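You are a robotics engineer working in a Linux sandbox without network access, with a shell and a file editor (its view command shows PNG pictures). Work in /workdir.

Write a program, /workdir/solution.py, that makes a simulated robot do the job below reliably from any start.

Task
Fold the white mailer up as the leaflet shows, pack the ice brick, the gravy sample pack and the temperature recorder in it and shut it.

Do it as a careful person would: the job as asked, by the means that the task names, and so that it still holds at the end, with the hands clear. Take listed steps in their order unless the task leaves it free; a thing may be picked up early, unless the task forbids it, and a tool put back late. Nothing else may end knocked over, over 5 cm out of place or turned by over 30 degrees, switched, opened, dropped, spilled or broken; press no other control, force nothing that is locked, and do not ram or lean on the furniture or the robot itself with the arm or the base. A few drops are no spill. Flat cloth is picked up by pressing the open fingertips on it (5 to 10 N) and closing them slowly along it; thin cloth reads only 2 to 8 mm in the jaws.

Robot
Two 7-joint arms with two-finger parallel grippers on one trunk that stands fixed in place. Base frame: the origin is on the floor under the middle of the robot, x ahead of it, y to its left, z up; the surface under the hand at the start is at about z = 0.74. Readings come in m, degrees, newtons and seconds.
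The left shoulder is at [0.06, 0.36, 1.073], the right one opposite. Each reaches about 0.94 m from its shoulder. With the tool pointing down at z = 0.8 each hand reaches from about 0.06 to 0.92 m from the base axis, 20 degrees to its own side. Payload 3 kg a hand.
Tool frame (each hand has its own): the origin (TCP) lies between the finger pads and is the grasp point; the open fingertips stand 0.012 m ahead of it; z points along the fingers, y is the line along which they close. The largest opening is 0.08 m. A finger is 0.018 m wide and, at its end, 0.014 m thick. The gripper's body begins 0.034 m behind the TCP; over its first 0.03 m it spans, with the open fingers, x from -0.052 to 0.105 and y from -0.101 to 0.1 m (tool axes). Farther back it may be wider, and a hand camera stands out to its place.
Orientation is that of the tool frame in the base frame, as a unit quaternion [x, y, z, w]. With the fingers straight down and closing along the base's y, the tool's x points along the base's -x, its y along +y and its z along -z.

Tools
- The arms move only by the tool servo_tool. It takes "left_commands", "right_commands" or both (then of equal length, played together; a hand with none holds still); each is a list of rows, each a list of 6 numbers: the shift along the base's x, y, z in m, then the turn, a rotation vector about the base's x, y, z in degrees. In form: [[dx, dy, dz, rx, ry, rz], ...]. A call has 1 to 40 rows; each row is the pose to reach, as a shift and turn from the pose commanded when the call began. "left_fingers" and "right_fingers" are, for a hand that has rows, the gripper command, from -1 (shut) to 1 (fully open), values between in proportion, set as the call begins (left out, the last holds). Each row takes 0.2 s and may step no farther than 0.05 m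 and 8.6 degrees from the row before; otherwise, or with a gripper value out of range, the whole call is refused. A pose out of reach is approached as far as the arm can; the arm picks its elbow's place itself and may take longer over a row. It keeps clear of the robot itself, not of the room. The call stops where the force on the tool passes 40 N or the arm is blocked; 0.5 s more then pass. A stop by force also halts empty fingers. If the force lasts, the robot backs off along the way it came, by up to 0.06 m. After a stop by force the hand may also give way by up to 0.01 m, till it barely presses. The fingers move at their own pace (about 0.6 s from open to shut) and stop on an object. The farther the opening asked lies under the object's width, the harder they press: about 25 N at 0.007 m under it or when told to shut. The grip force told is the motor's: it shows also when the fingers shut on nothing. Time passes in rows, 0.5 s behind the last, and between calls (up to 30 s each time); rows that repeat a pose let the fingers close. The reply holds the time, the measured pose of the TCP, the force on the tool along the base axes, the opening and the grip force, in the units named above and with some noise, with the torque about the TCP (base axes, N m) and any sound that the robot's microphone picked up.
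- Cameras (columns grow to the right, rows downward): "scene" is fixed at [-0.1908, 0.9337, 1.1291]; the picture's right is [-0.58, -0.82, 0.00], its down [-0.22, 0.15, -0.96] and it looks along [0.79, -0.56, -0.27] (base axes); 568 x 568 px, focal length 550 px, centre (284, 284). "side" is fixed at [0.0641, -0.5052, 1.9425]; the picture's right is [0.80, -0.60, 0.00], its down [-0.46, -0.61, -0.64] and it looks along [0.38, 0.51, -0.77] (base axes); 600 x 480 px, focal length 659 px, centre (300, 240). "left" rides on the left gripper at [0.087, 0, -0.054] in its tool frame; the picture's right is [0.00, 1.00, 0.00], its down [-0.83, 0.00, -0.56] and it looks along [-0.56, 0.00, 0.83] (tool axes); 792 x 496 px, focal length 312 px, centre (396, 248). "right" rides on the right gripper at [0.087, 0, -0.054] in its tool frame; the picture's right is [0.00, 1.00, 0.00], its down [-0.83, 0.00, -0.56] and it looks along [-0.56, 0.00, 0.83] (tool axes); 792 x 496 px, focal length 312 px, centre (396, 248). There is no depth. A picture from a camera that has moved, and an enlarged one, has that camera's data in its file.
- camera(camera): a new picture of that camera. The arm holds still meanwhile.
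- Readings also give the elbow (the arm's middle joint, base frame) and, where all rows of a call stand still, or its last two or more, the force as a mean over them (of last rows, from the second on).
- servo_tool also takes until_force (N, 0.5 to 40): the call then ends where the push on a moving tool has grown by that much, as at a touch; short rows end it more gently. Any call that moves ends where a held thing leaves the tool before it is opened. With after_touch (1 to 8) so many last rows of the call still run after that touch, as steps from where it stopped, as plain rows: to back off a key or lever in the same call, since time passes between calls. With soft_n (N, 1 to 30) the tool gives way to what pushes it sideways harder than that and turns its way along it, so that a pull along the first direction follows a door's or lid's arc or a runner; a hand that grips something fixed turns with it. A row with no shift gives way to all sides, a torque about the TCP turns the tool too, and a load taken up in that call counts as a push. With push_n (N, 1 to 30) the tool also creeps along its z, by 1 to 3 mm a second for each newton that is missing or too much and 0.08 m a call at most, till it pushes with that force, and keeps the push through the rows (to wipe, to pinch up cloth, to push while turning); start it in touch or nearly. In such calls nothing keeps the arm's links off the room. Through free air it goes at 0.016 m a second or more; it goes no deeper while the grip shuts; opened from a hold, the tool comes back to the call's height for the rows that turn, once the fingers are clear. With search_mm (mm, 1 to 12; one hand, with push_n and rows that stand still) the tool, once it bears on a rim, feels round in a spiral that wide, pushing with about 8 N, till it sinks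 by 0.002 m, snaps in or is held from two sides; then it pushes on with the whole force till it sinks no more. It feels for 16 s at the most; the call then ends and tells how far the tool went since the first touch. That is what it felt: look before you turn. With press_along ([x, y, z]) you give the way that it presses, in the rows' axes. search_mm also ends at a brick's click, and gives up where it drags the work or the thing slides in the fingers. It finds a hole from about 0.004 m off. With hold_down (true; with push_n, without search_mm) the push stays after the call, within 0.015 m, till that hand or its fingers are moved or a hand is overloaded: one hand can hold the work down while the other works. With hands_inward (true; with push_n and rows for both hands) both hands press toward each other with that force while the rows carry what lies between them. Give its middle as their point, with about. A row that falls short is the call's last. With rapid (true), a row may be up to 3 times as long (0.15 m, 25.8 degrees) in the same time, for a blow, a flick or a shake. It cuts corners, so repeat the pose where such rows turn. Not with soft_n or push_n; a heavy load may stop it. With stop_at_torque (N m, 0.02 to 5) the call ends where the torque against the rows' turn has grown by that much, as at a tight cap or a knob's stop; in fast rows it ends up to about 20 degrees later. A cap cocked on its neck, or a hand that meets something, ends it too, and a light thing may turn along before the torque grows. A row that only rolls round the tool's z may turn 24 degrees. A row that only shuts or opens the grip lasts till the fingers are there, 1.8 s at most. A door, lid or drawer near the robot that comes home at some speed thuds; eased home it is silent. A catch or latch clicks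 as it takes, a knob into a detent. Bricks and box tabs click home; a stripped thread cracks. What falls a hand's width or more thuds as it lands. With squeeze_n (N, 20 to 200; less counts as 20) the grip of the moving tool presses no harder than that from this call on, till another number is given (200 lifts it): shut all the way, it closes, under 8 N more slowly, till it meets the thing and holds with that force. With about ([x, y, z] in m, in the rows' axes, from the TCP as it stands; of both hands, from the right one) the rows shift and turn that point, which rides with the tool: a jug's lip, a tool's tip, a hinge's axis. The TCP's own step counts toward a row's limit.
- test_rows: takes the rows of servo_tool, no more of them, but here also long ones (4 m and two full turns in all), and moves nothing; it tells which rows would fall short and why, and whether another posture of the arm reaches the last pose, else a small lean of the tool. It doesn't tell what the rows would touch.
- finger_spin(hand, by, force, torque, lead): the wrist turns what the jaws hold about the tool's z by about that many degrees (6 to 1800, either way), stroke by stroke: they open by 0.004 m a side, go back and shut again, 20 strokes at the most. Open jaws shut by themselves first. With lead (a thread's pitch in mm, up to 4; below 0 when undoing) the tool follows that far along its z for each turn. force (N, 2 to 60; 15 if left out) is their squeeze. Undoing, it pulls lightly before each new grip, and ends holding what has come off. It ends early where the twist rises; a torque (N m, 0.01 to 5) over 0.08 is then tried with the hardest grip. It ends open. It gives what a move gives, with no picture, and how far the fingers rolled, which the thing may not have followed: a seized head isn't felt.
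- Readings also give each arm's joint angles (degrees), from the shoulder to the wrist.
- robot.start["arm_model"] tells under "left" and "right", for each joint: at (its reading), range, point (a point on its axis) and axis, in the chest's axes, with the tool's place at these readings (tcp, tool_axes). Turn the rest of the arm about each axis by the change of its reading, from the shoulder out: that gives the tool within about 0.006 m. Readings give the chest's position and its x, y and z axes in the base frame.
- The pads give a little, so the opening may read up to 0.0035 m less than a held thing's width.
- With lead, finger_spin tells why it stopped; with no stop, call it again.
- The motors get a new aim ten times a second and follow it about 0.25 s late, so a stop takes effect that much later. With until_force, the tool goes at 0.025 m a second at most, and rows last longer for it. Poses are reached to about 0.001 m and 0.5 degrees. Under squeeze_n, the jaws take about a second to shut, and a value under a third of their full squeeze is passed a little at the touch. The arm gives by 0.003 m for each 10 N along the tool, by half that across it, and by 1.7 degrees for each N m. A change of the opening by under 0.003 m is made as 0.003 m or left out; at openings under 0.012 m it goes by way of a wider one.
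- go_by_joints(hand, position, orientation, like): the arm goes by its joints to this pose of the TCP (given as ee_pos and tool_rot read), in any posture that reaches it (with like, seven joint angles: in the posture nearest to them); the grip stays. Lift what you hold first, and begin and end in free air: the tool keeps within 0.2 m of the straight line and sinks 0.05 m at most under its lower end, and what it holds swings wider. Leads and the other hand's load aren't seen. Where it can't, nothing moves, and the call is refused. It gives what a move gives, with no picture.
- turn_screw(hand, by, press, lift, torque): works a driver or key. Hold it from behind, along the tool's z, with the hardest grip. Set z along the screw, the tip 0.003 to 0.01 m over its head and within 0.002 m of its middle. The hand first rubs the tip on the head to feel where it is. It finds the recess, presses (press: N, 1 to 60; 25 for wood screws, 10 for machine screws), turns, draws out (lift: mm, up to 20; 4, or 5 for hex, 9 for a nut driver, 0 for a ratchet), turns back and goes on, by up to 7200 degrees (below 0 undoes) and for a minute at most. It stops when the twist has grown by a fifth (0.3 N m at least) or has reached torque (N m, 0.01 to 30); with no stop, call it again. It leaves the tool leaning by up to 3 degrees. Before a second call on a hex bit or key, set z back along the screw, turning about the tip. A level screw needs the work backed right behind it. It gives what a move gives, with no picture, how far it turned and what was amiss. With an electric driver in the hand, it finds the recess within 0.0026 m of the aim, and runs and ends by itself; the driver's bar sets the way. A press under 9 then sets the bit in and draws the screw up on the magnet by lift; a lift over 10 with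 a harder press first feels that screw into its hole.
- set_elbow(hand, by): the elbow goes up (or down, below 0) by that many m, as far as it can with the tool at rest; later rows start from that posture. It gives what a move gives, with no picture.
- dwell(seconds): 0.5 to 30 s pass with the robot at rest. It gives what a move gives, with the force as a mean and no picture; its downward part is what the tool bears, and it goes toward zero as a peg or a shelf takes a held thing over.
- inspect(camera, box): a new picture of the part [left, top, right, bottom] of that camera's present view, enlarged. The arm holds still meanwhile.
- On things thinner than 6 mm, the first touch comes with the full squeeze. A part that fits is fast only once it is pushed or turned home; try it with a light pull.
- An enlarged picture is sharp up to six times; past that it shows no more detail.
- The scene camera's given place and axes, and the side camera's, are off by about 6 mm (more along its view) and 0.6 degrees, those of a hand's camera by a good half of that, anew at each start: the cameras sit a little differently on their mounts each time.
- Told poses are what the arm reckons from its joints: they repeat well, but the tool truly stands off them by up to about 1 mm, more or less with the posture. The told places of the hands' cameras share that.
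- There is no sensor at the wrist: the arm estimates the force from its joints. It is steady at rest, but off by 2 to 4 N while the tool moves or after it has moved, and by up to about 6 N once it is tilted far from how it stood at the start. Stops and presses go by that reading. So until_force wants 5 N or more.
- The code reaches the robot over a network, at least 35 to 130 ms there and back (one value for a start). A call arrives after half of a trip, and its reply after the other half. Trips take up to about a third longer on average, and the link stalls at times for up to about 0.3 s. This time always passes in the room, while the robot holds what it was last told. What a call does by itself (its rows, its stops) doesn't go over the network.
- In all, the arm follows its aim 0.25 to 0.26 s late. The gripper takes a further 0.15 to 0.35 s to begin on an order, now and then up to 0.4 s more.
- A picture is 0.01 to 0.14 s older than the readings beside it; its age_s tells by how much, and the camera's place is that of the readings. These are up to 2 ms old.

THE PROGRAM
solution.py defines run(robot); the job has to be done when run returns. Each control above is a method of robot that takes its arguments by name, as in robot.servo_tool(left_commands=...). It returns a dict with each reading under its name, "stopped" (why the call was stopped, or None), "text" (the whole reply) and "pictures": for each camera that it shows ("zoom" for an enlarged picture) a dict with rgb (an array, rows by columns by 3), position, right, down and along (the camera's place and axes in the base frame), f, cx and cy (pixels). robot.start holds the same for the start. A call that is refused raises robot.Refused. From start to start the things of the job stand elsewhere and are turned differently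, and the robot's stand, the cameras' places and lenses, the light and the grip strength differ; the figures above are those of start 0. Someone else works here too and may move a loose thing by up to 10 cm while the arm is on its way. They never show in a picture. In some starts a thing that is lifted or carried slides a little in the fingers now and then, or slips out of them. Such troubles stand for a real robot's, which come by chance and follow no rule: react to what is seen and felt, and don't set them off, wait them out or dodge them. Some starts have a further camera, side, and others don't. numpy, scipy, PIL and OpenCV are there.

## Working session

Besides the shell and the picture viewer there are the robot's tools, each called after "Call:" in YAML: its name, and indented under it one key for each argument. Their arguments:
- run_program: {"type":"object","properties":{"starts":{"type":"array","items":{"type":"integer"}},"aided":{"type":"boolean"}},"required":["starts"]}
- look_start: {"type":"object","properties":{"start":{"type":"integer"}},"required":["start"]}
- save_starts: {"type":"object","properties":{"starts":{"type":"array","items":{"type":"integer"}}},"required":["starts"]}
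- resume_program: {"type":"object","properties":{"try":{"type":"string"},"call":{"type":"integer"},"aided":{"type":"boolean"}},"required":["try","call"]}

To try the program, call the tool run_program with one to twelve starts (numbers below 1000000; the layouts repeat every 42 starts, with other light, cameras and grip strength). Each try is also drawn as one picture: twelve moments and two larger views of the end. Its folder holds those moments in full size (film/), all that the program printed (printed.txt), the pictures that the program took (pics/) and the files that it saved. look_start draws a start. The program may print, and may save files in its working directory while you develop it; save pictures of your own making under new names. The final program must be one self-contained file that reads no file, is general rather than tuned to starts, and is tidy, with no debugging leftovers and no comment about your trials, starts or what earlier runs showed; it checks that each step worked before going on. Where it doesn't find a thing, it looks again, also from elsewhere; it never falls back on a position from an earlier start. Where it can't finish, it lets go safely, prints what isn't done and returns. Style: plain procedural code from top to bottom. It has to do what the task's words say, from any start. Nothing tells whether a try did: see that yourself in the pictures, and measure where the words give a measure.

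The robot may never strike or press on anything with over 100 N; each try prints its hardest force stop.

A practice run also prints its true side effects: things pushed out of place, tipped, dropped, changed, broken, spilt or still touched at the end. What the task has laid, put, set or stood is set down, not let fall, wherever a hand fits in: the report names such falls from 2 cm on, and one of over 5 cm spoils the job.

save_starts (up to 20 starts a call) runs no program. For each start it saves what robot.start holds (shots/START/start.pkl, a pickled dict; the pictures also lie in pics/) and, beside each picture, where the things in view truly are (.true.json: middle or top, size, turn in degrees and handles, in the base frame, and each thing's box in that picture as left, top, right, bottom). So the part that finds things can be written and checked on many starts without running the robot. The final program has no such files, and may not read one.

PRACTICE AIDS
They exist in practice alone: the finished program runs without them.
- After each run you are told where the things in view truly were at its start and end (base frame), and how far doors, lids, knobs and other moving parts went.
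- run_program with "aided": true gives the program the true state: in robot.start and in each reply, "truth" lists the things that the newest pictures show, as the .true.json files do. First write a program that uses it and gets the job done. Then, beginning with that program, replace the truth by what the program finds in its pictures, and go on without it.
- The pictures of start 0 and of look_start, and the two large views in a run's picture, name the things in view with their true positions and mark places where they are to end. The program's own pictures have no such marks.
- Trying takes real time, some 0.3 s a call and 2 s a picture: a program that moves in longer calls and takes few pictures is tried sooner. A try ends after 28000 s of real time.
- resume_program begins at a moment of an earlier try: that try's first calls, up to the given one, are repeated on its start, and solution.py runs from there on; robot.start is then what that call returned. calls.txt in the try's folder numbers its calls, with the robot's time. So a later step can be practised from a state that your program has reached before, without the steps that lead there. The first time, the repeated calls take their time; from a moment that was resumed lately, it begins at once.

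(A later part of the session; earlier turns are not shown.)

View /workdir/pics/a.png

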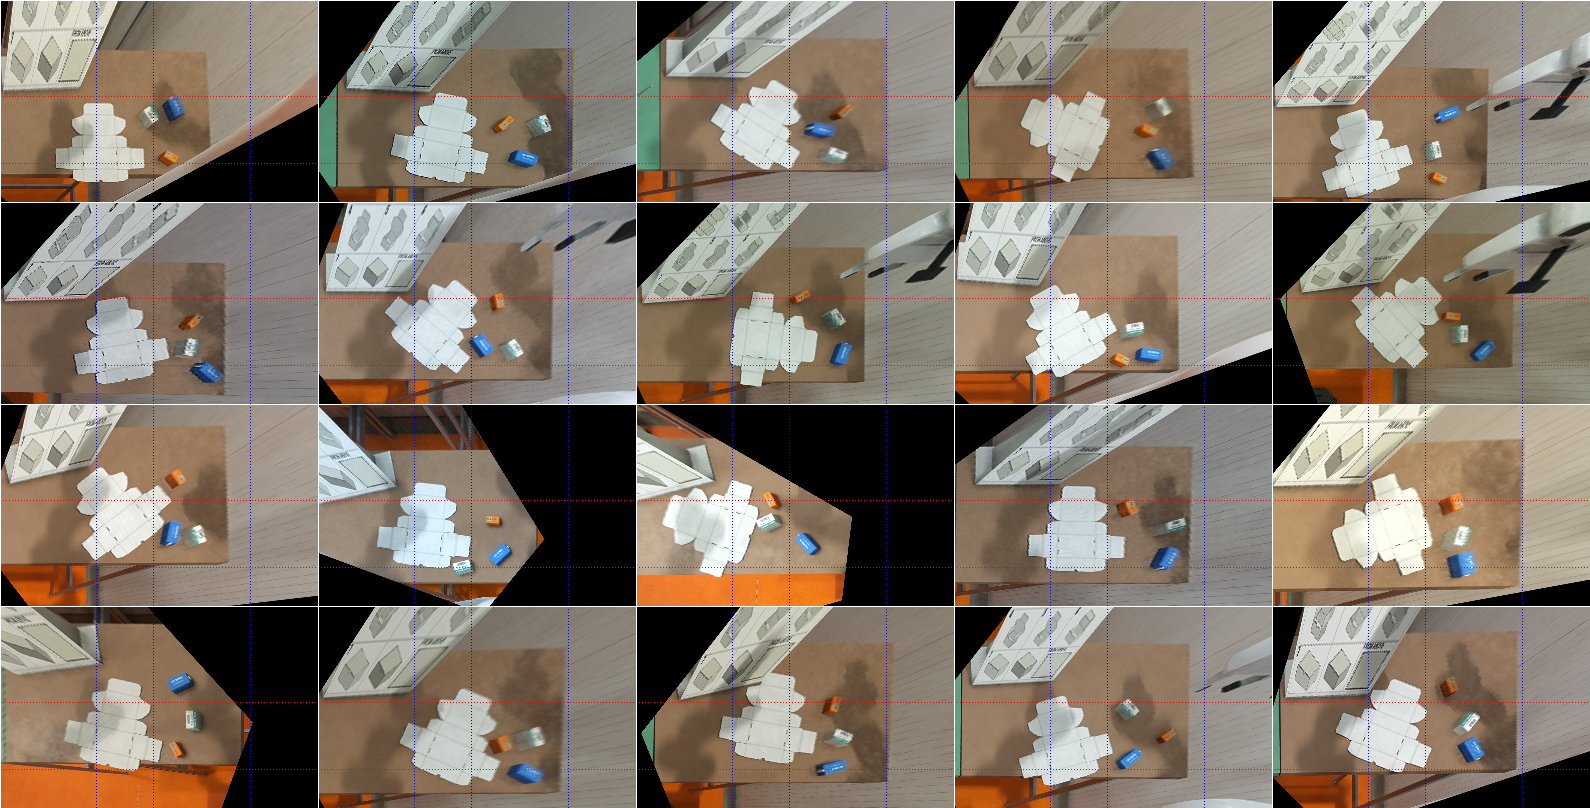

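```bash
cd /workdir && ls dev && wc -l dev/*.py
```

```text
arm.py
base.py
body.py
body_pack.py
dry.py
ev.py
geom0.py
kin.py
last.sh
lib.py
lib_071.py
mk.sh
model.py
mont.py
rect0.py
s_f.py
show.sh
   41 dev/arm.py
   82 dev/base.py
    6 dev/body.py
    7 dev/body_pack.py
  118 dev/dry.py
   31 dev/ev.py
   20 dev/geom0.py
   39 dev/kin.py
  386 dev/lib.py
  386 dev/lib_071.py
   54 dev/model.py
   12 dev/mont.py
   23 dev/rect0.py
   26 dev/s_f.py
 1231 total
```

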